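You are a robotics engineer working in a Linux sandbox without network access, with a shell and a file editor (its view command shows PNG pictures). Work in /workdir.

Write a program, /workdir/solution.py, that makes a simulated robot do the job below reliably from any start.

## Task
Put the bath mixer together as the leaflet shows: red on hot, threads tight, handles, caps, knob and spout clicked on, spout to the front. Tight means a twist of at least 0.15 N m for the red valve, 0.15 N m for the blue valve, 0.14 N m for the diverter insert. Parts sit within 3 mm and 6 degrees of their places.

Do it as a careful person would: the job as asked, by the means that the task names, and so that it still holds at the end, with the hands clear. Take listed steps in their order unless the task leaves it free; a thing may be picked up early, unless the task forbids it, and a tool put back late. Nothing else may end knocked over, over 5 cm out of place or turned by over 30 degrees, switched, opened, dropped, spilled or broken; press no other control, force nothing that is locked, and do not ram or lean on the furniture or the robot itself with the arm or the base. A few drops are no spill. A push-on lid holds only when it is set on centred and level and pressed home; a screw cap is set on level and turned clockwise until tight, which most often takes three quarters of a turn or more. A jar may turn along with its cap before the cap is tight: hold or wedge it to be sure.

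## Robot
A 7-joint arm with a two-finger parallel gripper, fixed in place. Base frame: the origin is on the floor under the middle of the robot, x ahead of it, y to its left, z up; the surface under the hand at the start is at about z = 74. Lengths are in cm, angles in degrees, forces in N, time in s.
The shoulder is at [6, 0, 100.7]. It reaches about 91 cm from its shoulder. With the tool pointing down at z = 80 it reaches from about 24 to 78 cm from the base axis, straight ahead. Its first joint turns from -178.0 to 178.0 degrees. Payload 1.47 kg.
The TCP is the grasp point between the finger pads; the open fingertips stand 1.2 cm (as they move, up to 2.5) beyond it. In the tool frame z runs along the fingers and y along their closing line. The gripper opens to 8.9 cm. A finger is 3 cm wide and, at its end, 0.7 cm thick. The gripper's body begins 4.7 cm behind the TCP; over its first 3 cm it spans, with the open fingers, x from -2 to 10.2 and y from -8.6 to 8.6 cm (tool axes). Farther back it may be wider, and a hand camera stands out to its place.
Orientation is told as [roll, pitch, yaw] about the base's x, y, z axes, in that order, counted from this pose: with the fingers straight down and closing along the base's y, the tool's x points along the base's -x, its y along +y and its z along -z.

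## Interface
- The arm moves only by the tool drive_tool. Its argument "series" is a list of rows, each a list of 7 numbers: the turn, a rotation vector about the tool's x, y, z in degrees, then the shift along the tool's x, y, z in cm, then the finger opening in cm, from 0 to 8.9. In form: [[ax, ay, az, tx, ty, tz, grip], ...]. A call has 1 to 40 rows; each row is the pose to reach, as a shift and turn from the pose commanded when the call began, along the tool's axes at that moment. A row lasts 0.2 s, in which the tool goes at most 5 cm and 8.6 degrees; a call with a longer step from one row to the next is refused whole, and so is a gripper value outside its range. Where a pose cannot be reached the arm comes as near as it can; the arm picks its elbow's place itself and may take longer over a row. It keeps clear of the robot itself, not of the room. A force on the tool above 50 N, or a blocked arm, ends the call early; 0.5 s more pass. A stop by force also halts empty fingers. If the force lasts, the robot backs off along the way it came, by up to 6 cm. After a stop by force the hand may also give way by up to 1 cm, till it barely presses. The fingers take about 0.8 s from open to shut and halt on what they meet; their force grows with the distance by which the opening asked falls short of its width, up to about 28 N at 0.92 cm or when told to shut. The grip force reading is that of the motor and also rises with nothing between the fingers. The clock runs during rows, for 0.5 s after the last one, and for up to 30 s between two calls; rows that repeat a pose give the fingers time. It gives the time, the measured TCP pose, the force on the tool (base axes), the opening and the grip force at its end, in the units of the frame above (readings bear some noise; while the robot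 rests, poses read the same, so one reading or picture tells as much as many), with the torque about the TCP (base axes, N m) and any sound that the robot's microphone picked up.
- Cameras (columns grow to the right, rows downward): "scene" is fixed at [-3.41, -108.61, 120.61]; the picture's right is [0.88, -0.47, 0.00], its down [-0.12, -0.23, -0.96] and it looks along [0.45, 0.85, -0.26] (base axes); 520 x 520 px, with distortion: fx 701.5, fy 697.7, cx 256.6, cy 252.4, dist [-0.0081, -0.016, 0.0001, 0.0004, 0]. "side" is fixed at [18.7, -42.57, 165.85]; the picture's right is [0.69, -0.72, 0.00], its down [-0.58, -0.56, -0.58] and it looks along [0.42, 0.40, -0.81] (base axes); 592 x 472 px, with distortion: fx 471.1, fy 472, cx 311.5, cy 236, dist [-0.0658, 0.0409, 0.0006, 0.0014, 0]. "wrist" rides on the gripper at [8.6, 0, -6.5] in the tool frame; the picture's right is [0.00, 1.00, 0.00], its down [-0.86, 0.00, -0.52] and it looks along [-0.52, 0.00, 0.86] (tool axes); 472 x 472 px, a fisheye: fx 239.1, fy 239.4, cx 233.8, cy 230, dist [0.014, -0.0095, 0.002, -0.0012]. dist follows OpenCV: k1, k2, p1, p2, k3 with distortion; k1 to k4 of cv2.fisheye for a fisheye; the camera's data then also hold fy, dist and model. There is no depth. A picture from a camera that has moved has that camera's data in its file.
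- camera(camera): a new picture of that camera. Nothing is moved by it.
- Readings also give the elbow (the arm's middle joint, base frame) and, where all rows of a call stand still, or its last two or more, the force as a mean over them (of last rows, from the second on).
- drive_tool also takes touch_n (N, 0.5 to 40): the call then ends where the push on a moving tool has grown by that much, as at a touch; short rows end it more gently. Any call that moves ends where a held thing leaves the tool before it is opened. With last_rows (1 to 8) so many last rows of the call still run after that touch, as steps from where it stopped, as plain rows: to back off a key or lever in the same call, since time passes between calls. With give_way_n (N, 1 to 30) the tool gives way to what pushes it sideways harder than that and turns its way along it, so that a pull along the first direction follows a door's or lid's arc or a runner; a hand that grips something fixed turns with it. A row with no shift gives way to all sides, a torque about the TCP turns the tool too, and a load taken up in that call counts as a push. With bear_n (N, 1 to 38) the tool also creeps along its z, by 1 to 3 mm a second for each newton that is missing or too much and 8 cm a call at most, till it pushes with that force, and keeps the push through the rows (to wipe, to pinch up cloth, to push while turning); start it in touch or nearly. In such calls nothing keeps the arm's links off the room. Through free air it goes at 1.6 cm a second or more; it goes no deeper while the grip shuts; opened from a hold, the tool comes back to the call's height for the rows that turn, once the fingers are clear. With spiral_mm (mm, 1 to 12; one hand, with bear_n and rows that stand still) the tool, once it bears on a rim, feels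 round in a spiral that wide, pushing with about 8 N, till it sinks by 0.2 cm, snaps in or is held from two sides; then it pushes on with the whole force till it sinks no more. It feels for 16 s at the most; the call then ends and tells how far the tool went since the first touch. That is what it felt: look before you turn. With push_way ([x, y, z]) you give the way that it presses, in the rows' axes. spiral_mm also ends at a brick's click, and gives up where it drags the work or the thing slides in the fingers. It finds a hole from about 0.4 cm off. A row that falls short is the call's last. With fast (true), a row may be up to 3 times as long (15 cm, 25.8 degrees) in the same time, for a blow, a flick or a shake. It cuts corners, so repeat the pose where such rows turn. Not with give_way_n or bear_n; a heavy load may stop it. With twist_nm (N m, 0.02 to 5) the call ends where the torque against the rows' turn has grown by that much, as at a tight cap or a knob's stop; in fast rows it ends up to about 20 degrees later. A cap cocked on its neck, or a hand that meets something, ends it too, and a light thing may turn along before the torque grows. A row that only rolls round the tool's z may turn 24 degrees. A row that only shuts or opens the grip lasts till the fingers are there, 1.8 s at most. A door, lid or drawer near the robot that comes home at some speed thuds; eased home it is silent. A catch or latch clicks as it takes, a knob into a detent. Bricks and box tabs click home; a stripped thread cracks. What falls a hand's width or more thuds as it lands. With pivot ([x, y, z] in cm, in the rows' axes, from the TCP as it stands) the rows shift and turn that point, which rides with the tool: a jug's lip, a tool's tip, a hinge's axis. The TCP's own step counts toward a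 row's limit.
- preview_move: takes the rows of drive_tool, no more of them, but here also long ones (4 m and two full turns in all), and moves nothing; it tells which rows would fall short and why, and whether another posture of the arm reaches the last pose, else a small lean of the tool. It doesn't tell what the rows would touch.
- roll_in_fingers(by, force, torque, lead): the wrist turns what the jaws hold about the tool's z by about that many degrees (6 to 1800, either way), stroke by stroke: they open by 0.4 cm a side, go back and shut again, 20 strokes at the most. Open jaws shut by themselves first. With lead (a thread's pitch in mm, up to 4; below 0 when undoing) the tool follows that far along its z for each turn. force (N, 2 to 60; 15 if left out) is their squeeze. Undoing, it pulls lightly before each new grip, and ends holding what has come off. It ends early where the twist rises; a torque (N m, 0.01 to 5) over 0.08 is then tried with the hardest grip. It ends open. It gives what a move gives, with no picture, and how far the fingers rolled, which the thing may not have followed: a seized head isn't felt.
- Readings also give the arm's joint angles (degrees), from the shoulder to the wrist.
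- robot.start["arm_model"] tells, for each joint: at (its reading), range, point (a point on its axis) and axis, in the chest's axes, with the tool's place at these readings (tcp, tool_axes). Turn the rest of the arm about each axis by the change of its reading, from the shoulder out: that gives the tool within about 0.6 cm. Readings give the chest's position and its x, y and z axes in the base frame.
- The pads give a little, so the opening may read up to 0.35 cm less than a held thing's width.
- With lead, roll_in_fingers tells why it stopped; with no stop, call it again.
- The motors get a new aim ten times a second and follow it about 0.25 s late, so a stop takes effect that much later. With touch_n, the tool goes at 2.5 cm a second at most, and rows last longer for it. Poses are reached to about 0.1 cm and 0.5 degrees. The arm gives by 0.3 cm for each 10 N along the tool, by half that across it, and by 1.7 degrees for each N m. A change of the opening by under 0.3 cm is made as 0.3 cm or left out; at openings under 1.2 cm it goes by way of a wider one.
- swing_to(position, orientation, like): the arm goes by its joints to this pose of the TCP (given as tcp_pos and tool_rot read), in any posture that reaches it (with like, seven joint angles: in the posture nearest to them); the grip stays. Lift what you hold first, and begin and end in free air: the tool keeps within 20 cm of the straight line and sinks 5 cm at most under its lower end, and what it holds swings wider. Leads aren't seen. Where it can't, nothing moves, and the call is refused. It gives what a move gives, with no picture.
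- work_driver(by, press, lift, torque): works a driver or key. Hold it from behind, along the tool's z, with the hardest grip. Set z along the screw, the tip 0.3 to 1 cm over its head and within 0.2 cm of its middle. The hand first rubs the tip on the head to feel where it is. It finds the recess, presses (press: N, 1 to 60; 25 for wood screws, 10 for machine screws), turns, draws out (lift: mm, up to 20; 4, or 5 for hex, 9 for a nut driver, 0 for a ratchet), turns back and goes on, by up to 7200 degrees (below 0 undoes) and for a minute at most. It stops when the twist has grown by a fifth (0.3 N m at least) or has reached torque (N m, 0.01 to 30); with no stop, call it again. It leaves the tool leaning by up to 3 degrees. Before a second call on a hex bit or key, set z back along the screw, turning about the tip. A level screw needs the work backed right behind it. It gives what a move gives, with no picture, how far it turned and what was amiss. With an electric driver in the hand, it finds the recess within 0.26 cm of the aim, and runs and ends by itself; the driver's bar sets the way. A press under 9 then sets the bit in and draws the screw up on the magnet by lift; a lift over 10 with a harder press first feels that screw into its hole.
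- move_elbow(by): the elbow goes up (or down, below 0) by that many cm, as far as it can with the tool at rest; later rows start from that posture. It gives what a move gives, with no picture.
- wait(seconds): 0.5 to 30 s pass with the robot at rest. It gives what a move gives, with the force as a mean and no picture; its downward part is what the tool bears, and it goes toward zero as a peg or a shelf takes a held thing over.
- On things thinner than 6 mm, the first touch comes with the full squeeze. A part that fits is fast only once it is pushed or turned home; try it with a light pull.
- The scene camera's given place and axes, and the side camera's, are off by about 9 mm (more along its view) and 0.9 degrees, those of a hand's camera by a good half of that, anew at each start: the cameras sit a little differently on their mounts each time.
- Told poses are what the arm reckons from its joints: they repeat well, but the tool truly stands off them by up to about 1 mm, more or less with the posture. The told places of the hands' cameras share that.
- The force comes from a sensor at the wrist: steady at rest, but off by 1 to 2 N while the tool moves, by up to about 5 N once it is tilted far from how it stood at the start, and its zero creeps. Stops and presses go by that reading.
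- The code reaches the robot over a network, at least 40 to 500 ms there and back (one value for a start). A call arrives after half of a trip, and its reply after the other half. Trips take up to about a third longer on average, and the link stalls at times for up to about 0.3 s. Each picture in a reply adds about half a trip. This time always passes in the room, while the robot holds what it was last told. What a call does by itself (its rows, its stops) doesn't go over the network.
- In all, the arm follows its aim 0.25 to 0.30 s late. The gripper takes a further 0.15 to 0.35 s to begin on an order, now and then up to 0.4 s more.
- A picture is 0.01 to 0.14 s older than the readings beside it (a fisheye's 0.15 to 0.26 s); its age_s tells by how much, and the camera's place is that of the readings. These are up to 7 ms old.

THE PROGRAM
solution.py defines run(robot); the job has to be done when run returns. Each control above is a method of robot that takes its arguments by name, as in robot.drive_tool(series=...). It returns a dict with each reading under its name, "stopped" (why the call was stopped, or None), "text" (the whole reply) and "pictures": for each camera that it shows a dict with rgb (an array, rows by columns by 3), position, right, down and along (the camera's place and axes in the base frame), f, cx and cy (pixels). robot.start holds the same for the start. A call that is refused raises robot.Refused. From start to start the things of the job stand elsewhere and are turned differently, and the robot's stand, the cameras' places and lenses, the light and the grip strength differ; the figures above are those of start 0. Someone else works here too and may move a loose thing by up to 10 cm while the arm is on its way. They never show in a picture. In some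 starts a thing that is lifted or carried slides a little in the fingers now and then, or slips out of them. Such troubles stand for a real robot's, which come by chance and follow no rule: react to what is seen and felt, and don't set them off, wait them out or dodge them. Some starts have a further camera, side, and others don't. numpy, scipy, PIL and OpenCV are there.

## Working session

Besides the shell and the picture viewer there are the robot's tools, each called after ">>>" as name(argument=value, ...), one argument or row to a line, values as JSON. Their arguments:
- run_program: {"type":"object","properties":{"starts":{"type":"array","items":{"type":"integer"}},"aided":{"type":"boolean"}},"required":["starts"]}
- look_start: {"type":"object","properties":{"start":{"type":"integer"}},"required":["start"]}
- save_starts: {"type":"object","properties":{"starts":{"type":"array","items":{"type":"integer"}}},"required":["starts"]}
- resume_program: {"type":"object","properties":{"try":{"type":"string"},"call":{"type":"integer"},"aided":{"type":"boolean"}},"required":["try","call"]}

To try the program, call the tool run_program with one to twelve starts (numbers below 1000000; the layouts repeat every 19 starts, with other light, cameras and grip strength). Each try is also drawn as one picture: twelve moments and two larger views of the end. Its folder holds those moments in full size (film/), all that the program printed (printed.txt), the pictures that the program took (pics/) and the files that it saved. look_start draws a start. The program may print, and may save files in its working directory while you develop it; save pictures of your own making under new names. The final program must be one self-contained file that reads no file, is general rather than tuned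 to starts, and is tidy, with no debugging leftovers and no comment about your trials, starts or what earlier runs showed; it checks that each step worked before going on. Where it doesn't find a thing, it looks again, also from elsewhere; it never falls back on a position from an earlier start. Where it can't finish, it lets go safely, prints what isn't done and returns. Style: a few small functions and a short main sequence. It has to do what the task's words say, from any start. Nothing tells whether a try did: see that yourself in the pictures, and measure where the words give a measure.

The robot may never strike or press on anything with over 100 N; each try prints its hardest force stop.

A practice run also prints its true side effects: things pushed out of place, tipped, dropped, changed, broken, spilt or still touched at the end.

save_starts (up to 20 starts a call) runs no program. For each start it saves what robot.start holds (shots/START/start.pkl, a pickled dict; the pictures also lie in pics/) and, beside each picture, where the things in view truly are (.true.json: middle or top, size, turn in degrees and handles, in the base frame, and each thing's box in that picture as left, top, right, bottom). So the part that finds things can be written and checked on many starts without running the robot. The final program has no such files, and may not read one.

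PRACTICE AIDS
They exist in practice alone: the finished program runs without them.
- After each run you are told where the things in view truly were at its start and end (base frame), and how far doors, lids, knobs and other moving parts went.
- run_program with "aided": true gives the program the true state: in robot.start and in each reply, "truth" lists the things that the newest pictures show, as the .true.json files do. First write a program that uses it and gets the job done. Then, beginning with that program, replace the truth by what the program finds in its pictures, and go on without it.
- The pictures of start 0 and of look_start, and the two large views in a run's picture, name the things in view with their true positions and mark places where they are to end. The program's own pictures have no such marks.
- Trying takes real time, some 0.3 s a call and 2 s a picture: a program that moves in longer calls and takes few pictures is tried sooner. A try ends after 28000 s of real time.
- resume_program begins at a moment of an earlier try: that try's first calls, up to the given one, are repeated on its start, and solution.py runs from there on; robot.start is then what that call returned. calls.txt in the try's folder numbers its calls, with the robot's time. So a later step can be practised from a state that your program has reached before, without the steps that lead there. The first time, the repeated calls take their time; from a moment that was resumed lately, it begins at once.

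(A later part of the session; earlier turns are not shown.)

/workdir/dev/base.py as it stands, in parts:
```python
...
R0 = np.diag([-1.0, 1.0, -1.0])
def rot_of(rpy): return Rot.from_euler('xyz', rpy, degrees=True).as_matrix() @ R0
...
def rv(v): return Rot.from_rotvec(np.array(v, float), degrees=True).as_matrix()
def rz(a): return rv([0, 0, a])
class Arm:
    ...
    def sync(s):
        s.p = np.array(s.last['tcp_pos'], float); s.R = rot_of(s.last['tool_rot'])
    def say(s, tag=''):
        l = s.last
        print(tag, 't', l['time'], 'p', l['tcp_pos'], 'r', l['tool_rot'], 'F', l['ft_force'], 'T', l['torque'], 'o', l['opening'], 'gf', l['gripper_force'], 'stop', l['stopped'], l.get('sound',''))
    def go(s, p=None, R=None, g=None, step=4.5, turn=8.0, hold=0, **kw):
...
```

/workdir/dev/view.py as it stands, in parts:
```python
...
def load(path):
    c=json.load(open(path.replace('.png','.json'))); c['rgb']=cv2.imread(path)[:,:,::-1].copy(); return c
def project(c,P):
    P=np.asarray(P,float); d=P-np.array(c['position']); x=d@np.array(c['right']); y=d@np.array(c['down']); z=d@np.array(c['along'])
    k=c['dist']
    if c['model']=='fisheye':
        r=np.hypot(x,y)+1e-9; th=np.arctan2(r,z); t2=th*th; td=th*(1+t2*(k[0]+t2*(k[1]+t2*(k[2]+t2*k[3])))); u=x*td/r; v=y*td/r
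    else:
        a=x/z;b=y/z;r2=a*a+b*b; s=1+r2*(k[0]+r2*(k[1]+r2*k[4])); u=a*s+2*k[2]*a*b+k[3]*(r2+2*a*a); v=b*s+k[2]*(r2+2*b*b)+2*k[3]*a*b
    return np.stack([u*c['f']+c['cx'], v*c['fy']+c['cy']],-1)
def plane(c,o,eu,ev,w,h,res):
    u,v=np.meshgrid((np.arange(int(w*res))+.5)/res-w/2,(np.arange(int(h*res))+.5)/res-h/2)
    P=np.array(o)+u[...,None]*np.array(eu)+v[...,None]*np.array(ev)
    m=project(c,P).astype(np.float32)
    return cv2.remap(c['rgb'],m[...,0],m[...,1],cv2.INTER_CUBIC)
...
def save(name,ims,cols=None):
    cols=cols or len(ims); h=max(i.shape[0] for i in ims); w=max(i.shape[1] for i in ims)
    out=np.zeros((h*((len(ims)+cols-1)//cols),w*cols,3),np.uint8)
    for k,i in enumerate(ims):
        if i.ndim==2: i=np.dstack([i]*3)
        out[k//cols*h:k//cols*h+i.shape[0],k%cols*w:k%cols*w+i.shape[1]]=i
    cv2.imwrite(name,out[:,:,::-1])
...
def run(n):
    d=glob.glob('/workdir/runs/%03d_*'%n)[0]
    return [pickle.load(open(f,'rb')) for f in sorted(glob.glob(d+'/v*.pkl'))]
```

View /tmp/a.png

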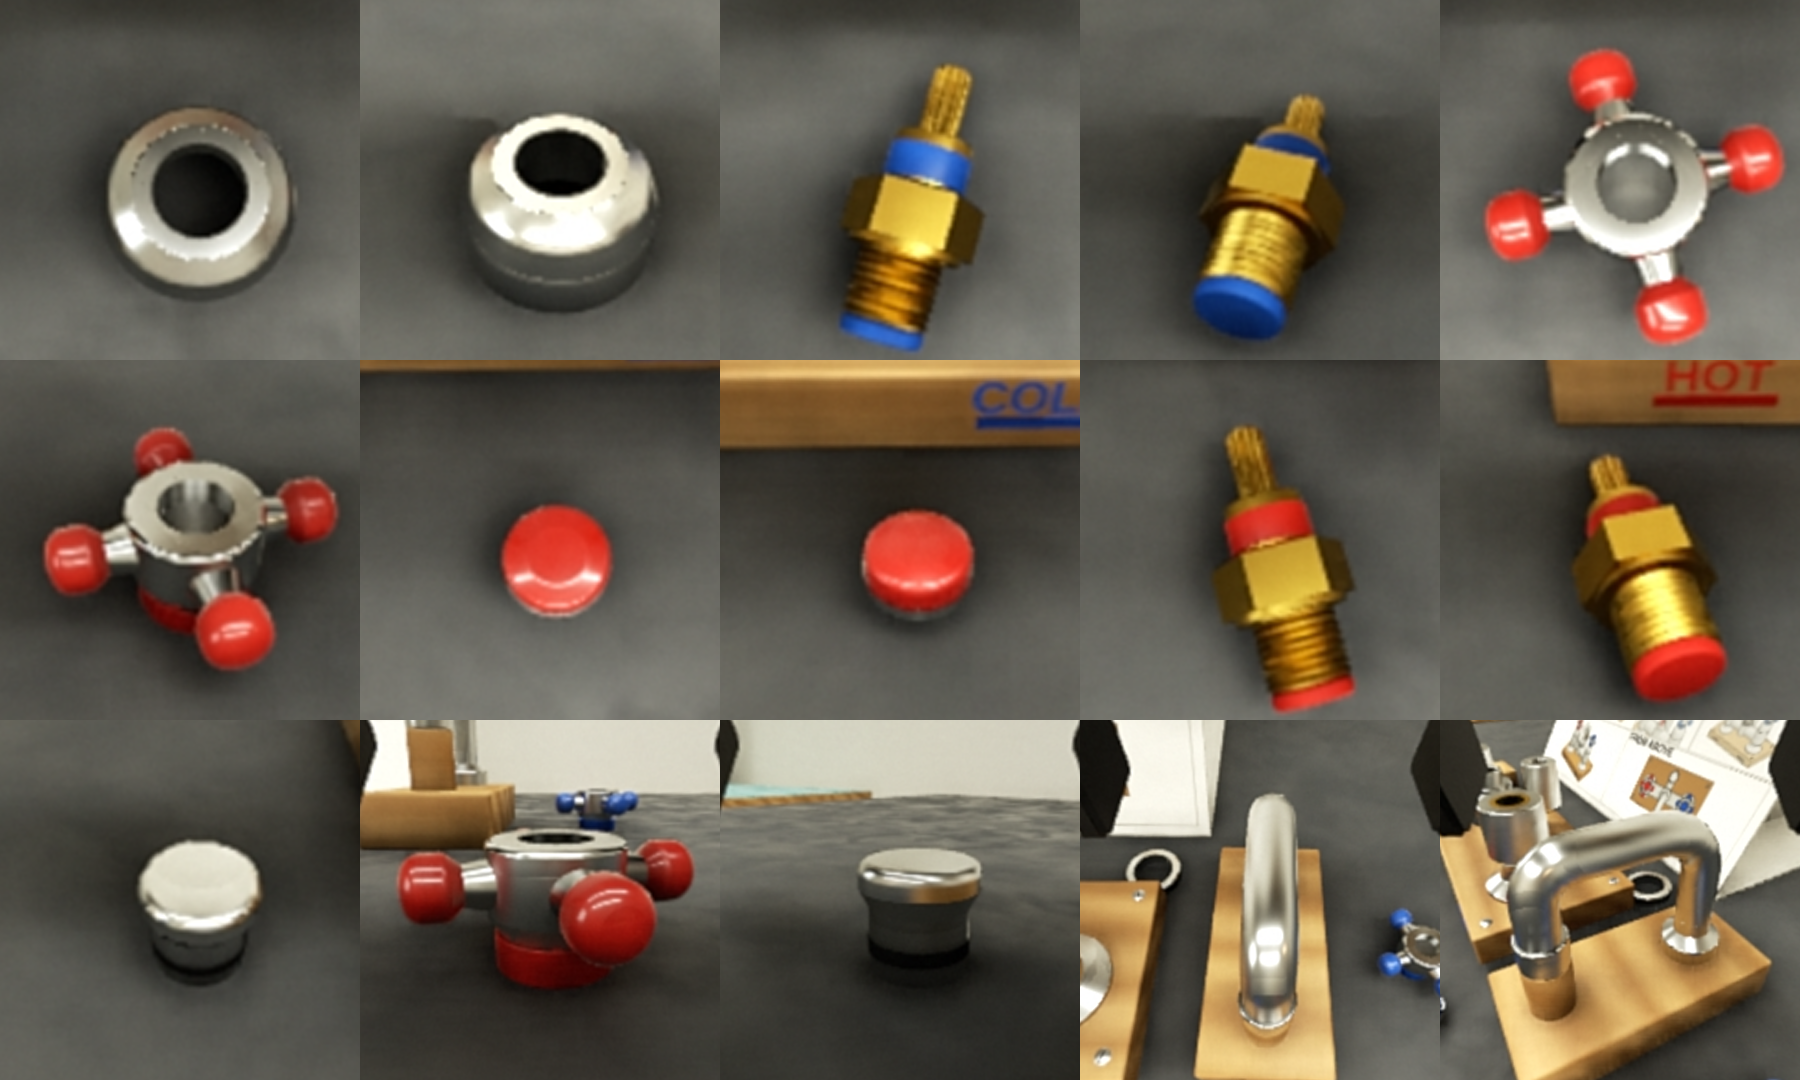

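View /tmp/b.png

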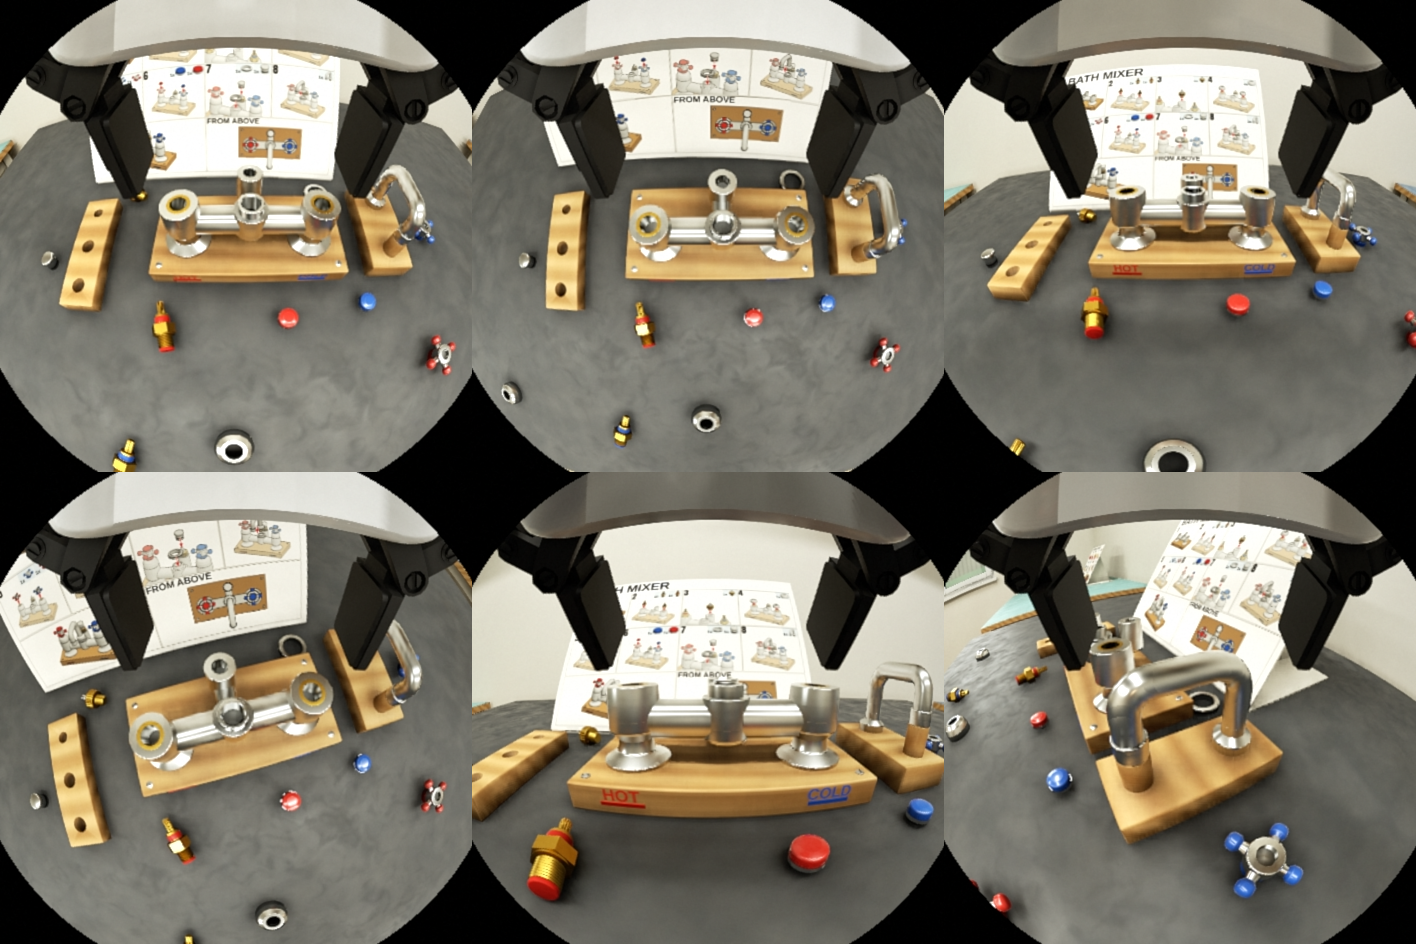

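```bash
cd /workdir/dev; cat > cal0.py <<'EOF'
from view import *
from base import rot_of, rv
from scipy.optimize import least_squares
def rays(c,uv):
    uv=np.asarray(uv,float); x=(uv[...,0]-c['cx'])/c['f']; y=(uv[...,1]-c['cy'])/c['fy']; td=np.hypot(x,y)+1e-12; th=td.copy(); k=c['dist']
    for _ in range(6):
        t2=th*th; th=td/(1+t2*(k[0]+t2*(k[1]+t2*(k[2]+t2*k[3]))))
    return np.stack([x/td*np.sin(th),y/td*np.sin(th),np.cos(th)],-1)
def axes(c): return np.array([c['right'],c['down'],c['along']]).T
def fixed(c,x):
    A=axes(c); d=dict(c); d['position']=c['position']+A@x[:3]; B=A@rv(x[3:6]); d['right'],d['down'],d['along']=B.T; return d
def calib(cs,verbose=True,pairs=None):
    sift=cv2.SIFT_create(contrastThreshold=0.012)
    F=[]
    for c in cs:
        g=cv2.cvtColor(c['rgb'],cv2.COLOR_RGB2GRAY); m=np.zeros(g.shape,np.uint8); cv2.circle(m,(234,230),225,255,-1); m[385:]=0
        k,d=sift.detectAndCompute(g,m); F.append((np.array([p.pt for p in k])-0.25,d))
    M=[]
    for i in range(len(cs)):
      for j in range(i):
        if np.linalg.norm(cs[i]['position']-cs[j]['position'])<2: continue
        ms=[a for a,b in cv2.BFMatcher().knnMatch(F[i][1],F[j][1],k=2) if a.distance<0.7*b.distance]
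        if len(ms)<8: continue
        M.append((i,j,rays(cs[i],F[i][0][[m.queryIdx for m in ms]]),rays(cs[j],F[j][0][[m.trainIdx for m in ms]])))
    def res(x):
        out=[]; C=[fixed(c,x) for c in cs]
        for i,j,a,b in M:
            A=a@axes(C[i]).T; B=b@axes(C[j]).T; t=C[j]['position']-C[i]['position']; t=t/np.linalg.norm(t)
            na=np.cross(t,A); nb=np.cross(t,B)
            out.append((na*B).sum(1)/np.sqrt((na**2).sum(1)+(nb**2).sum(1))*239)
        return np.concatenate(out)
    x=np.zeros(6)
    for fs in (3,1,.3): x=least_squares(res,x,loss='cauchy',f_scale=fs).x
    r=res(x)
    if verbose: print(len(r),(abs(r)<1).mean(),np.median(abs(r)),x.round(3))
    return x
if __name__=='__main__':
    cs=run(6)
    c=cs[0]; R=rot_of(c['rpy']); print(R.T@(c['position']-c['tcp']), R.T@axes(c))
    calib(cs[:7]); calib(cs[:11]); calib(cs[11:]); calib(cs)
EOF
time python3 cal0.py
cat > kin.py <<'EOF'
import pickle, numpy as np
from scipy.spatial.transform import Rotation as Rot
from base import rot_of, rv, rz
am=pickle.load(open('/workdir/shots/0/start.pkl','rb'))['arm_model']
def fk(q,am=am):
    R=np.eye(3); t=np.zeros(3); pts=[]; axs=[]
    for a,p,ax,qq in zip(am['at'],am['point'],am['axis'],q):
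        p=np.array(p); ax=np.array(ax); pts.append(R@p+t); axs.append(R@ax)
        Q=rv(ax*(qq-a)); t=t+R@(p-Q@p); R=R@Q
    return R@am['tcp']+t+[0,0,100.7], R@np.array(am['tool_axes']).T, np.array(pts)+[0,0,100.7], np.array(axs)
if __name__=='__main__':
    np.set_printoptions(precision=2,suppress=True)
    for x in fk([0]*7): print(x)
    print(fk([-79.3, -65.8, 60.8, 131.2, 75.6, 66.6, 137.7])[0])
EOF
python3 kin.py
```

```text
[ 8.69  0.   -6.44] [[-1.200e-03 -8.551e-01 -5.186e-01]
 [ 1.000e+00 -7.000e-04 -1.000e-03]
 [ 4.000e-04 -5.186e-01  8.551e-01]]
2492 0.6043338683788122 0.37930600948516413 [ 0.319  0.335  0.804 -0.424  0.235  0.377]
6307 0.6454732836530839 0.3688369686050222 [ 0.318  0.289  0.931 -0.459  0.222  0.334]
3598 0.2423568649249583 25.491170177983143 [ 0.307  0.327  0.854 -0.553  0.211  0.284]
15911 0.442146942366916 3.990548176585992 [ 0.301  0.283  0.875 -0.516  0.253  0.252]
[ -4.09  -0.01 188.94]
[[-1. -0.  0.]
 [ 0. -1. -0.]
 [ 0. -0.  1.]]
[[  6.     0.   100.7 ]
 [  6.     0.   100.7 ]
 [  6.    -0.   130.  ]
 [ 11.26  -0.   130.  ]
 [  3.51   0.   164.25]
 [  3.51   0.   164.25]
 [ -4.09  -0.   173.96]]
[[ 0.  0.  1.]
 [ 0.  1.  0.]
 [ 0.  0.  1.]
 [ 0.  1.  0.]
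 [-0.  0.  1.]
 [ 0.  1. -0.]
 [ 0. -0.  1.]]
[ 54.95   4.91 104.92]
real	0m9.382s
user	0m15.416s
sys	0m0.516s
```

```bash
cd /workdir/dev; cat >> view.py <<'EOF'
def grid(im,w,h,res,o=(0,0),step=1,sx=1,sy=1,col=(0,255,0)):
    im=im.copy(); ov=im.copy()
    for k in np.arange(np.ceil((o[0]-w/2)/step)*step,o[0]+w/2,step):
        x=int(round(((k-o[0])*sx+w/2)*res-.5)); cv2.line(ov,(x,0),(x,im.shape[0]),col,1); cv2.putText(im,'%g'%k,(x+2,12),0,.4,(255,255,0),1)
    for k in np.arange(np.ceil((o[1]-h/2)/step)*step,o[1]+h/2,step):
        y=int(round(((k-o[1])*sy+h/2)*res-.5)); cv2.line(ov,(0,y),(im.shape[1],y),col,1); cv2.putText(im,'%g'%k,(2,y-2),0,.4,(255,255,0),1)
    return cv2.addWeighted(im,.7,ov,.3,0)
def top(c,o,w,h,res,g=1):
    im=plane(c,o,[0,-1,0],[-1,0,0],w,h,res)
    return grid(im,w,h,res,(o[1],o[0]),g,-1,-1) if g else im
def side(c,o,az,w,h,res,g=1):
    e=np.array([np.sin(np.radians(az)),-np.cos(np.radians(az)),0])
    im=plane(c,o,e,[0,0,-1],w,h,res)
    return grid(im,w,h,res,(0,o[2]),g,1,-1) if g else im
EOF
python3 -c "
from cal0 import *
cs=[fixed(c,np.array([0.305,0.29,0.88,-0.5,0.24,0.29])) for c in run(6)]
save('/tmp/a.png',[side(cs[10],[68.3,0,79],0,26,12,36),top(cs[1],[68,0,82],26,14,36),top(cs[0],[68,0,82],26,14,36),top(cs[1],[68,0,76],26,16,36)],2)
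"
```

```text
(no output)
```

View /tmp/a.png

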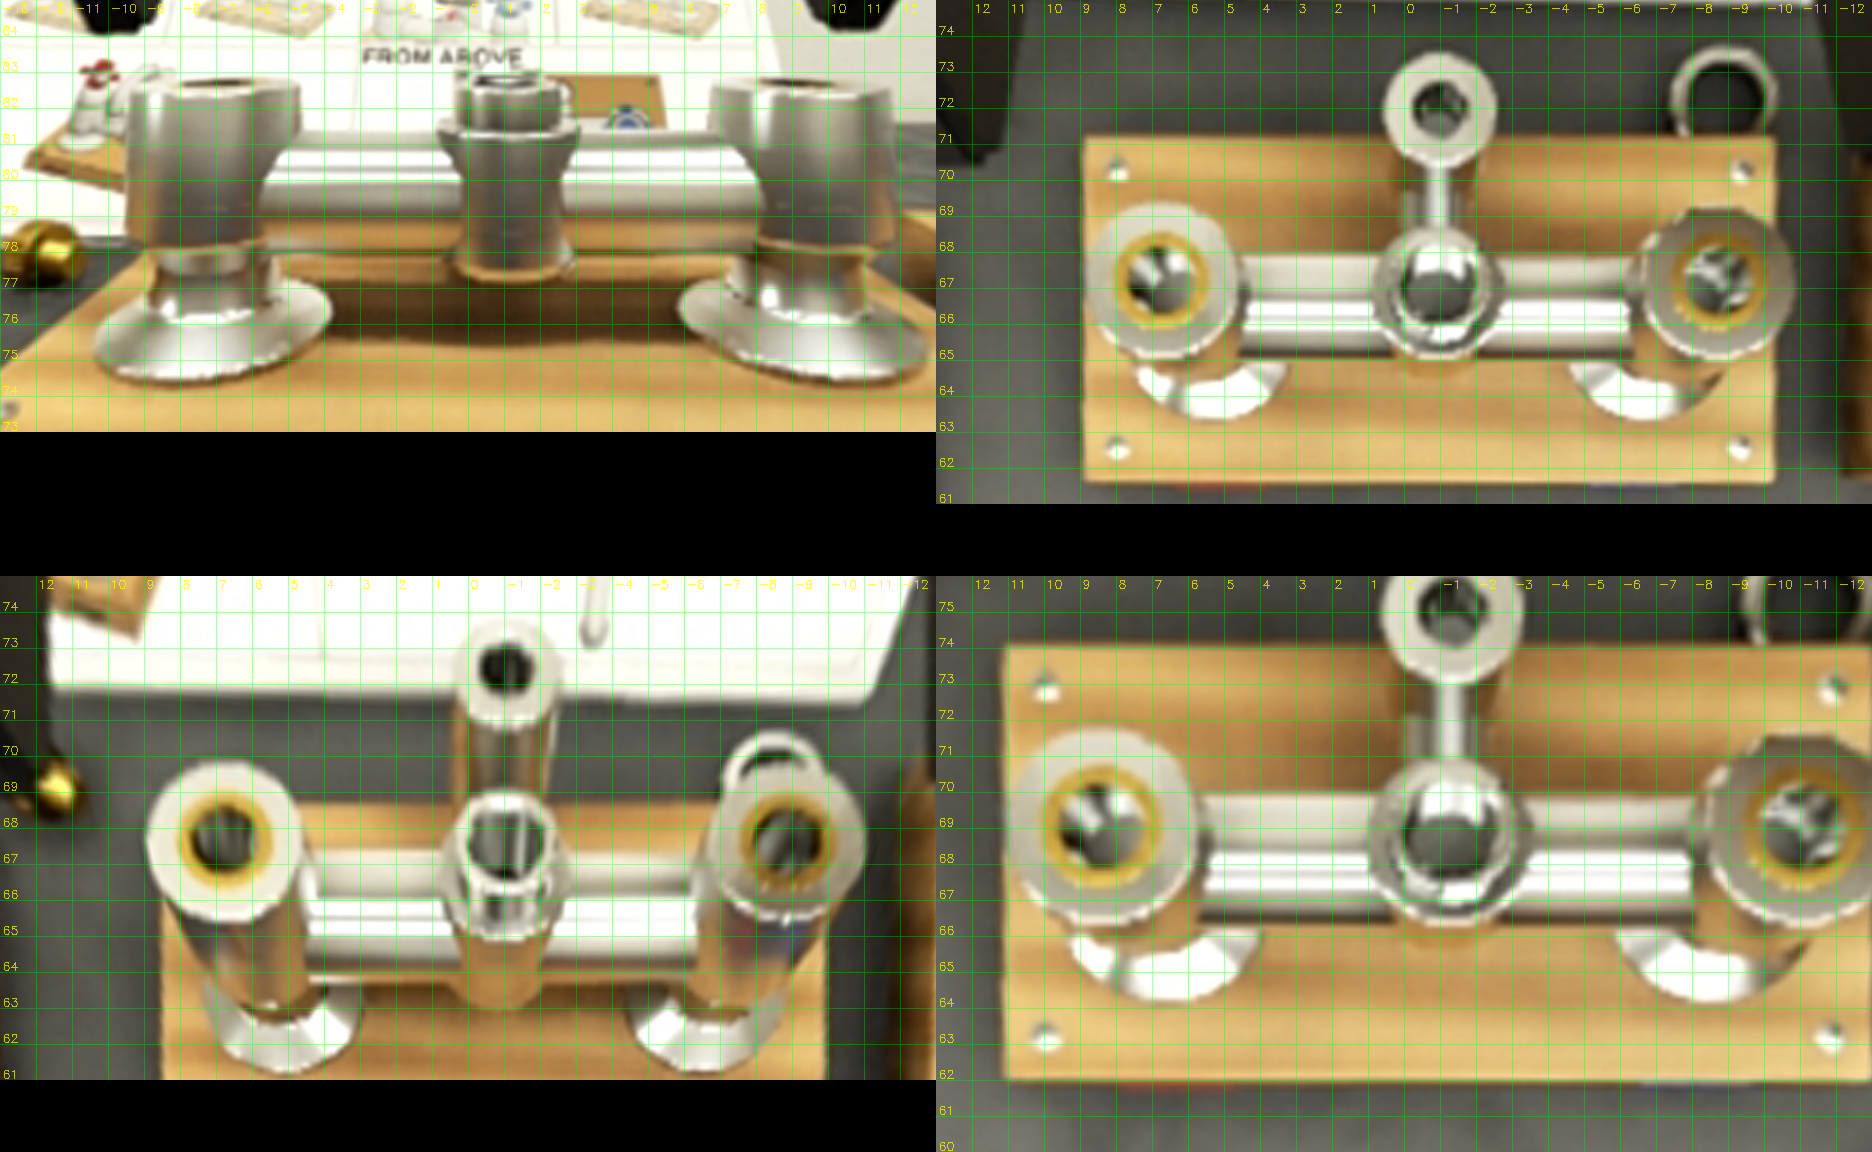

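```bash
cd /workdir/dev; cat > meas.py <<'EOF'
from cal0 import *
from scipy.ndimage import map_coordinates
from scipy.optimize import minimize
def samp(c,P):
    m=project(c,P); im=c['rgb'].astype(np.float32)
    return np.stack([map_coordinates(im[...,k],[m[...,1],m[...,0]],order=1) for k in range(3)],-1)
A=np.linspace(0,2*np.pi,72,endpoint=False); U=np.stack([np.cos(A),np.sin(A),0*A],-1)
def circ(cs,x0,free=(0,1,2,3),eps=(0.2,0.1,0.05)):
    x0=np.array(x0,float); free=list(free)
    def f(y,e):
        x=x0.copy(); x[free]=y
        return -sum(np.sqrt(np.linalg.norm(samp(c,x[:3]+U*(x[3]+e))-samp(c,x[:3]+U*(x[3]-e)),axis=1)+5).mean() for c in cs)/len(cs)
    y=x0[free]
    for e in eps:
        r=minimize(f,y,args=(e,),method='Nelder-Mead',options=dict(initial_simplex=np.vstack([y,y+np.eye(len(y))*e]),xatol=2e-3,fatol=1e-3)); y=r.x
    x0[free]=y; return x0.round(2),round(-r.fun,1)
if __name__=='__main__':
    cs=[fixed(c,np.array([0.305,0.29,0.88,-0.5,0.24,0.29])) for c in run(6)]
    v=[cs[i] for i in (0,1,2,3,4,5,6,8)]
    for x in ([67,6.7,82.6,1.28],[67,6.7,82.6,0.9],[67,6.7,82.6,2.1],[67,-8.3,82.6,1.28],[67,-8.3,82.6,0.9],[67,-8.3,82.6,2.1],[71.6,-.9,82.6,1.5],[71.6,-.9,82.6,.7],[67,-.85,82.6,1.0],[67,-.85,82.6,1.3],[67,-.85,81.4,1.8],[62.2,10,76,.35],[71.8,10,76,.35],[62.2,-11.6,76,.35],[71.8,-11.6,76,.35]):
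        print(x,circ(v,x,eps=(.15,.08)))
    v=[cs[i] for i in (0,1,2,3,4,5,6,8,19,20,22)]
    for x in ([60,21,76.4,.9],[65.7,21.1,76.4,.9],[71,21.4,76.4,.7]): print(x,circ([cs[i] for i in (0,1,2,4,5,6,8,21)],x,eps=(.3,.15,.08)))
    for x in ([42.9,.9,76.2,.95],[42.9,.9,76.2,1.4],[42.9,.9,75.5,2.05]): print(x,circ(cs[11:13],x,eps=(.1,.05)))
    for x in ([49.4,-25.8,76.6,.75],[49.4,-25.8,76.6,1.35]): print(x,circ(cs[15:17],x,eps=(.1,.05)))
    for x in ([57.2,-5.1,75.3,1.15],): print(x,circ(cs[17:19],x,eps=(.1,.05)))
    for x in ([76,-11.8,75,1.45],[76,-11.8,75,1.9]): print(x,circ([cs[1],cs[8],cs[27]],x,eps=(.1,.05)))
    def az(c,t): d=np.array(t)-c['position']; return np.degrees(np.arctan2(d[1],d[0]))
    def sd(i,t,w=7,h=5): return side(cs[i],t,az(cs[i],t),w,h,85)
    def lying(i,t,yaw):
        e=np.array([np.cos(np.radians(yaw)),np.sin(np.radians(yaw)),0]); return grid(plane(cs[i],t,e,np.cross([0,0,-1],e),7,5,85),7,5,85,step=.5)
    save('/tmp/a.png',[sd(25,[49.4,-25.8,75.5]),sd(26,[63.8,29,75.5]),sd(10,[57.2,-5.1,75.5]),lying(13,[39.8,12.6,75.2],-16),lying(19,[56.2,8.8,75.2],14),sd(12,[42.9,.9,75.5])],3)
EOF
time python3 meas.py
```

```text
[67, 6.7, 82.6, 1.28] (array([66.98,  6.51, 82.79,  0.9 ]), np.float64(9.3))
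[67, 6.7, 82.6, 0.9] (array([66.98,  6.51, 82.79,  0.9 ]), np.float64(9.3))
[67, 6.7, 82.6, 2.1] (array([66.99,  6.52, 82.7 ,  2.11]), np.float64(9.1))
[67, -8.3, 82.6, 1.28] (array([66.98, -8.46, 82.78,  0.91]), np.float64(8.4))
[67, -8.3, 82.6, 0.9] (array([66.98, -8.46, 82.78,  0.91]), np.float64(8.4))
[67, -8.3, 82.6, 2.1] (array([66.96, -8.45, 82.71,  2.1 ]), np.float64(8.3))
[71.6, -0.9, 82.6, 1.5] (array([71.56, -0.98, 82.72,  1.51]), np.float64(9.2))
[71.6, -0.9, 82.6, 0.7] (array([71.57, -0.97, 82.75,  0.74]), np.float64(10.7))
[67, -0.85, 82.6, 1.0] (array([66.88, -0.95, 82.71,  1.01]), np.float64(9.4))
[67, -0.85, 82.6, 1.3] (array([66.88, -0.95, 82.71,  1.01]), np.float64(9.4))
[67, -0.85, 81.4, 1.8] (array([66.97, -0.98, 81.65,  1.89]), np.float64(8.2))
[62.2, 10, 76, 0.35] (array([62.52, 10.48, 76.24,  0.59]), np.float64(6.7))
[71.8, 10, 76, 0.35] (array([72.21,  9.7 , 75.63,  0.58]), np.float64(4.5))
[62.2, -11.6, 76, 0.35] (array([ 61.98, -10.93,  76.22,   0.  ]), np.float64(8.1))
[71.8, -11.6, 76, 0.35] (array([ 71.02, -10.52,  77.17,   0.  ]), np.float64(5.9))
[60, 21, 76.4, 0.9] (array([59.97, 20.85, 76.33,  0.97]), np.float64(10.5))
[65.7, 21.1, 76.4, 0.9] (array([65.75, 21.1 , 76.34,  0.98]), np.float64(10.0))
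[71, 21.4, 76.4, 0.7] (array([71.52, 21.37, 76.35,  0.74]), np.float64(9.5))
[42.9, 0.9, 76.2, 0.95] (array([42.86,  0.88, 76.17,  0.89]), np.float64(14.8))
[42.9, 0.9, 76.2, 1.4] (array([42.95,  1.07, 75.94,  1.54]), np.float64(7.3))
[42.9, 0.9, 75.5, 2.05] (array([42.85,  0.88, 75.69,  1.77]), np.float64(10.8))
[49.4, -25.8, 76.6, 0.75] (array([ 49.39, -25.74,  76.56,   0.74]), np.float64(10.8))
[49.4, -25.8, 76.6, 1.35] (array([ 49.43, -25.73,  76.44,   1.34]), np.float64(11.2))
[57.2, -5.1, 75.3, 1.15] (array([57.12, -5.09, 75.41,  1.08]), np.float64(9.6))
[76, -11.8, 75, 1.45] (array([ 75.95, -11.79,  74.97,   1.41]), np.float64(7.9))
[76, -11.8, 75, 1.9] (array([ 76.06, -11.78,  74.9 ,   1.91]), np.float64(6.9))
real	0m7.781s
user	0m7.875s
sys	0m0.120s
```

View /tmp/a.png

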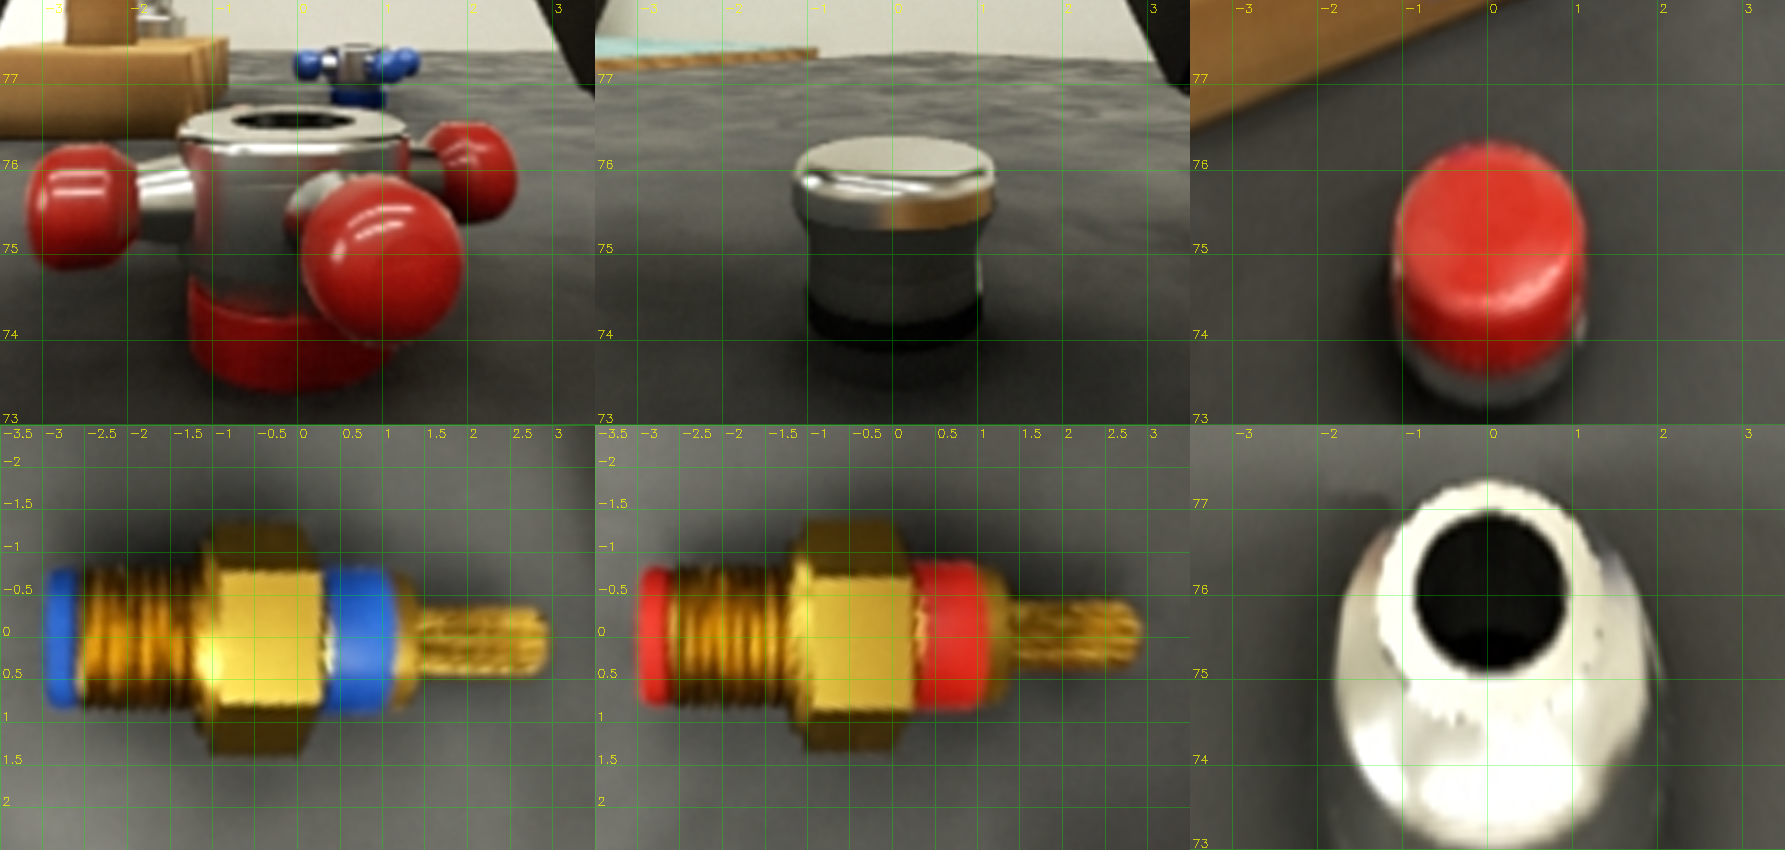

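```bash
cd /workdir/dev; cat >> base.py <<'EOF'
    def j(s): return s.last['joint angles']
def radial(p): return np.degrees(np.arctan2(p[1], p[0]-6))
def tool(yaw, tilt=0):
    # yaw: direction in which the camera side (tool x) points; tilt>0: fingers point toward the camera side
    return rz(yaw+180) @ R0 @ rv([0, tilt, 0])
EOF
cat > e4.py <<'EOF'
def run(robot):
    a = Arm(robot)
    r=robot.swing_to(position=[48,-12,95],orientation=[0,0,165],like=[-15,0,0,90,0,90,0]); print(r['text']); a.last=r; a.sync()
    pv=robot.preview_move(series=[[0,0,0,20,0,0,8.9],[0,0,0,40,0,0,8.9]]); print(pv)
    pv=robot.preview_move(series=[[0,0,0,10,0,0,8.9]]); print(pv)
    for g in (8.9,7,5,4,3,2,1,0):
        a.go([48,-12,77.5],g=g,hold=3); 
        a.go([48,-12,74.5],touch_n=3,step=.2); a.say(str(g)); 
        if g==5: print(a.last['text'])
        a.last=robot.drive_tool(series=[[0,0,0,0,0,0,g]]*3); a.say('   '); a.sync()
    a.go([48,-12,100],g=5); print(a.j())
    for p,yw,t in (([70,20,95],15,0),([70,20,95],100,0),([70,20,95],170,0),([70,-20,95],-15,0),([70,-20,95],-105,0),([40,30,95],40,0),([40,-30,95],-40,0),([60,0,95],0,45),([60,0,95],0,60),([50,0,95],0,-45),([50,0,95],90,-45),([50,0,95],90,45),([50,0,95],0,0)):
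        a.go(p,tool(yw,t)); print(p,yw,t,a.j(),a.last['elbow'],a.last['time'])
EOF
cat base.py e4.py > ../solution.py
```

```text
(no output)
```

>>> run_program(
  starts=[3],
)

```text
start 3: the program ran to its end; ended at 87 s after 41 calls; force stops 0; side effects: none; picture: runs/007_start3/film.png
truly, at the start (base frame, cm): chrome shroud middle [40.3, 34.6, 75.1], turned -114.0 degrees; chrome shroud middle [42.9, 0.9, 75.1], turned 144.0 degrees; spout ring middle [76.0, -11.8, 74.5], turned -92.0 degrees; red valve middle [56.2, 8.8, 75.2], turned -136.0 degrees; blue valve middle [39.8, 12.6, 75.2], turned -166.0 degrees; red cross handle middle [49.4, -25.8, 75.3], turned -74.0 degrees; blue cross handle middle [69.1, -29.5, 75.3], turned -69.0 degrees; red index cap middle [57.2, -5.1, 74.8], turned -70.0 degrees; blue index cap middle [58.4, -15.5, 74.8], turned 84.0 degrees; diverter insert middle [76.0, 16.5, 75.2], turned -115.0 degrees; diverter knob middle [63.8, 29.0, 75.2], turned -79.0 degrees; swan spout middle [69.1, -20.1, 80.5], turned -92.0 degrees; valve holder middle [65.7, 21.1, 75.2], turned -87.0 degrees; spout holder middle [69.3, -20.1, 76.9], turned -92.0 degrees; leaflet middle [89.8, 5.3, 87.3], turned -91.0 degrees
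truly, at the end (base frame, cm): chrome shroud middle [40.3, 34.6, 75.1], turned -114.0 degrees; chrome shroud middle [42.9, 0.9, 75.1], turned 144.0 degrees; spout ring middle [76.0, -11.8, 74.5], turned -92.0 degrees; red valve middle [56.2, 8.8, 75.2], turned -136.0 degrees; blue valve middle [39.8, 12.6, 75.2], turned -166.0 degrees; red cross handle middle [49.4, -25.8, 75.3], turned -74.0 degrees; blue cross handle middle [69.1, -29.5, 75.3], turned -69.0 degrees; red index cap middle [57.2, -5.1, 74.8], turned -70.0 degrees; blue index cap middle [58.4, -15.5, 74.8], turned 84.0 degrees; diverter insert middle [76.0, 16.5, 75.2], turned -115.0 degrees; diverter knob middle [63.8, 29.0, 75.2], turned -79.0 degrees; swan spout middle [69.1, -20.1, 80.5], turned -92.0 degrees; valve holder middle [65.7, 21.1, 75.2], turned -87.0 degrees; spout holder middle [69.3, -20.1, 76.9], turned -92.0 degrees; leaflet middle [89.8, 5.3, 87.3], turned -91.0 degrees
gf 0.0 stop None 
2 t 35.2 p [47.94, -11.98, 76.55] r [0.0, 0.0, 165.1] F [0.2, -0.1, 0.4] T [0.0, 0.03, 0.01] o 1.99 gf 0.1 stop stopped in row 7: the force on the tool changed by as much as was asked; the commanded pose now lies on the row's line, as far along as the tool got 
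    t 36.5 p [47.94, -11.97, 76.55] r [0.0, 0.0, 165.1] F [0.3, 0.1, 0.2] T [-0.02, 0.05, 0.0] o 1.99 gf 0.0 stop None 
1 t 40.0 p [48.02, -12.03, 76.51] r [0.0, 0.0, 165.1] F [0.3, -0.1, 0.6] T [0.01, 0.02, 0.01] o 1.01 gf 0.0 stop stopped in row 7: the force on the tool changed by as much as was asked; the commanded pose now lies on the row's line, as far along as the tool got 
    t 41.4 p [48.01, -12.03, 76.51] r [0.0, 0.0, 165.1] F [-0.1, -0.1, 0.3] T [0.02, 0.0, 0.01] o 1.01 gf 0.0 stop None 
0 t 45.0 p [48.02, -12.01, 76.46] r [0.0, 0.0, 165.1] F [0.2, -0.1, 0.7] T [0.0, 0.03, 0.01] o 0.0 gf 22.4 stop stopped in row 7: the force on the tool changed by as much as was asked; the commanded pose now lies on the row's line, as far along as the tool got 
    t 46.3 p [48.0, -12.0, 76.46] r [0.0, 0.0, 165.1] F [0.1, -0.2, 0.4] T [0.02, 0.02, 0.01] o 0.0 gf 22.5 stop None 
[-16.6, -7.5, 0.6, 119.8, 0.1, 67.6, -1.1]
[70, 20, 95] 15 0 [10.0, 45.7, 14.1, 54.2, -10.1, 81.2, 6.7] [29.9, 5.49, 117.51] 51.6
[70, 20, 95] 100 0 [3.9, 47.3, 26.6, 54.1, -19.5, 82.1, -74.5] [30.51, 4.0, 117.1] 55.3
[70, 20, 95] 170 0 [-0.5, 49.5, 36.5, 53.7, -27.1, 83.7, -141.7] [31.01, 2.9, 116.5] 57.9
SHORT [ 70. -20.  95.] [70.06, 10.21, 94.99]
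[70, -20, 95] -15 0 [-27.4, 72.0, 95.3, 61.9, -76.4, 102.8, -175.4] [33.01, -8.11, 110.21] 60.0
SHORT [ 70. -20.  95.] [70.02, 9.57, 94.9]
[70, -20, 95] -105 0 [-25.9, 81.8, 111.3, 62.2, -92.6, 112.5, -175.3] [33.99, -8.09, 106.7] 61.2
[40, 30, 95] 40 0 [-29.0, 80.6, 113.5, 115.2, -70.9, 106.9, 50.9] [33.31, -9.7, 107.5] 66.3
[40, -30, 95] -40 0 [-102.1, 98.7, 124.8, 114.7, -83.3, 125.3, 51.9] [3.99, -29.68, 99.21] 70.0
[60, 0, 95] 0 45 [-83.1, 96.4, 106.8, 138.1, -117.8, 79.1, 53.6] [14.5, -28.51, 98.9] 72.5
[60, 0, 95] 0 60 [-90.8, 97.3, 97.8, 145.3, -138.1, 66.1, 60.8] [10.79, -29.2, 97.69] 73.6
[50, 0, 95] 0 -45 [-41.2, 74.6, 94.4, 68.1, -47.2, 137.1, 44.1] [30.6, -14.62, 108.92] 77.2
[50, 0, 95] 90 -45 [-47.1, 72.3, 104.9, 114.4, -87.7, 137.4, -28.8] [28.49, -16.71, 110.91] 80.3
[50, 0, 95] 90 45 [-84.6, 107.7, 113.3, 117.3, -57.4, 93.0, -51.5] [13.51, -27.98, 93.69] 83.4
[50, 0, 95] 0 0 [-82.3, 57.2, 105.9, 120.2, -54.3, 85.8, 41.2] [14.21, -22.99, 117.78] 86.7
```

```bash
cd /workdir/runs/007_start3; head -60 printed.txt | cut -c1-420 | grep -v chest | sed 's/stopped in row.*//' | head -48
```

```text
time: 3.8
tcp_pos: [48.02, -11.98, 95.02]
tool_rot: [0.0, 0.0, 165.2]
ft_force: [0.1, -0.1, 0.3]
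torque: [0.01, 0.01, 0.01]
opening: 8.88
gripper_force: 0.0
joint angles: [-18.3, -5.1, 2.3, 125.5, 0.3, 59.5, -1.3]
elbow: [8.5, -0.6, 130.4]
{'stopped': None, 'text': 'would fall short: row 2 (row 2: the arm is stretched; short by 14.0 cm and 0.0 degrees; no clear posture reaches the last pose from here)', 'would fall short': 'row 2 (row 2: the arm is stretched; short by 14.0 cm and 0.0 degrees; no clear posture reaches the last pose from here)', 'pictures': {}}
{'stopped': None, 'text': 'every row is in reach', 'every row is in reach': '', 'pictures': {}}
8.9 t 9.5 p [47.97, -11.98, 75.26] r [0.0, 0.0, 165.1] F [0.3, 0.1, 0.7] T [-0.01, 0.02, 0.01] o 8.88 gf 0.1 stop 
    t 10.8 p [47.97, -11.99, 75.26] r [0.0, 0.1, 165.1] F [0.2, -0.1, 0.6] T [0.02, 0.03, 0.01] o 8.88 gf 0.2 stop None 
7 t 15.0 p [48.01, -12.01, 75.87] r [0.0, 0.0, 165.1] F [-0.1, -0.2, 0.7] T [0.02, 0.0, 0.01] o 6.99 gf 0.0 stop 
    t 16.3 p [48.02, -12.0, 75.87] r [0.0, 0.0, 165.1] F [-0.2, -0.2, 0.3] T [0.01, 0.01, 0.0] o 6.99 gf 0.4 stop None 
5 t 20.2 p [48.0, -12.01, 76.29] r [0.0, 0.0, 165.1] F [0.0, -0.1, 0.7] T [0.01, 0.0, 0.01] o 5.0 gf 0.0 stop 
time: 20.2
tcp_pos: [48.0, -12.01, 76.29]
tool_rot: [0.0, 0.0, 165.1]
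ft_force: [0.0, -0.1, 0.7]
torque: [0.01, 0.0, 0.01]
opening: 5.0
gripper_force: 0.0
joint angles: [-17.4, 15.8, 1.4, 135.9, -0.8, 28.3, -0.5]
elbow: [18.51, -3.8, 127.49]
joints allow a turn about the tool's z of: [220.0, -220.0]

    t 21.6 p [48.0, -12.0, 76.29] r [0.0, 0.0, 165.1] F [-0.1, 0.1, 0.4] T [-0.02, 0.0, 0.01] o 5.0 gf 0.1 stop None 
4 t 25.2 p [47.99, -12.0, 76.42] r [0.0, 0.0, 165.1] F [0.0, -0.1, 0.4] T [0.01, -0.02, 0.01] o 3.99 gf 0.1 stop 
    t 26.5 p [47.99, -12.0, 76.42] r [0.0, 0.0, 165.1] F [0.0, -0.2, 0.4] T [0.03, 0.02, 0.01] o 3.99 gf 0.1 stop None 
3 t 30.1 p [48.08, -12.02, 76.5] r [0.0, 0.0, 165.1] F [0.2, -0.2, 0.7] T [0.03, 0.02, 0.0] o 3.0 gf 0.1 stop 
    t 31.6 p [48.07, -12.01, 76.5] r [0.0, 0.0, 165.1] F [0.0, -0.2, 0.2] T [0.03, 0.0, 0.01] o 3.0 gf 0.0 stop None 
2 t 35.2 p [47.94, -11.98, 76.55] r [0.0, 0.0, 165.1] F [0.2, -0.1, 0.4] T [0.0, 0.03, 0.01] o 1.99 gf 0.1 stop 
    t 36.5 p [47.94, -11.97, 76.55] r [0.0, 0.0, 165.1] F [0.3, 0.1, 0.2] T [-0.02, 0.05, 0.0] o 1.99 gf 0.0 stop None 
1 t 40.0 p [48.02, -12.03, 76.51] r [0.0, 0.0, 165.1] F [0.3, -0.1, 0.6] T [0.01, 0.02, 0.01] o 1.01 gf 0.0 stop 
    t 41.4 p [48.01, -12.03, 76.51] r [0.0, 0.0, 165.1] F [-0.1, -0.1, 0.3] T [0.02, 0.0, 0.01] o 1.01 gf 0.0 stop None 
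0 t 45.0 p [48.02, -12.01, 76.46] r [0.0, 0.0, 165.1] F [0.2, -0.1, 0.7] T [0.0, 0.03, 0.01] o 0.0 gf 22.4 stop 
    t 46.3 p [48.0, -12.0, 76.46] r [0.0, 0.0, 165.1] F [0.1, -0.2, 0.4] T [0.02, 0.02, 0.01] o 0.0 gf 22.5 stop None 
[-16.6, -7.5, 0.6, 119.8, 0.1, 67.6, -1.1]
[70, 20, 95] 15 0 [10.0, 45.7, 14.1, 54.2, -10.1, 81.2, 6.7] [29.9, 5.49, 117.51] 51.6
[70, 20, 95] 100 0 [3.9, 47.3, 26.6, 54.1, -19.5, 82.1, -74.5] [30.51, 4.0, 117.1] 55.3
[70, 20, 95] 170 0 [-0.5, 49.5, 36.5, 53.7, -27.1, 83.7, -141.7] [31.01, 2.9, 116.5] 57.9
SHORT [ 70. -20.  95.] [70.06, 10.21, 94.99]
[70, -20, 95] -15 0 [-27.4, 72.0, 95.3, 61.9, -76.4, 102.8, -175.4] [33.01, -8.11, 110.21] 60.0
SHORT [ 70. -20.  95.] [70.02, 9.57, 94.9]
[70, -20, 95] -105 0 [-25.9, 81.8, 111.3, 62.2, -92.6, 112.5, -175.3] [33.99, -8.09, 106.7] 61.2
[40, 30, 95] 40 0 [-29.0, 80.6, 113.5, 115.2, -70.9, 106.9, 50.9] [33.31, -9.7, 107.5] 66.3
[40, -30, 95] -40 0 [-102.1, 98.7, 124.8, 114.7, -83.3, 125.3, 51.9] [3.99, -29.68, 99.21] 70.0
```

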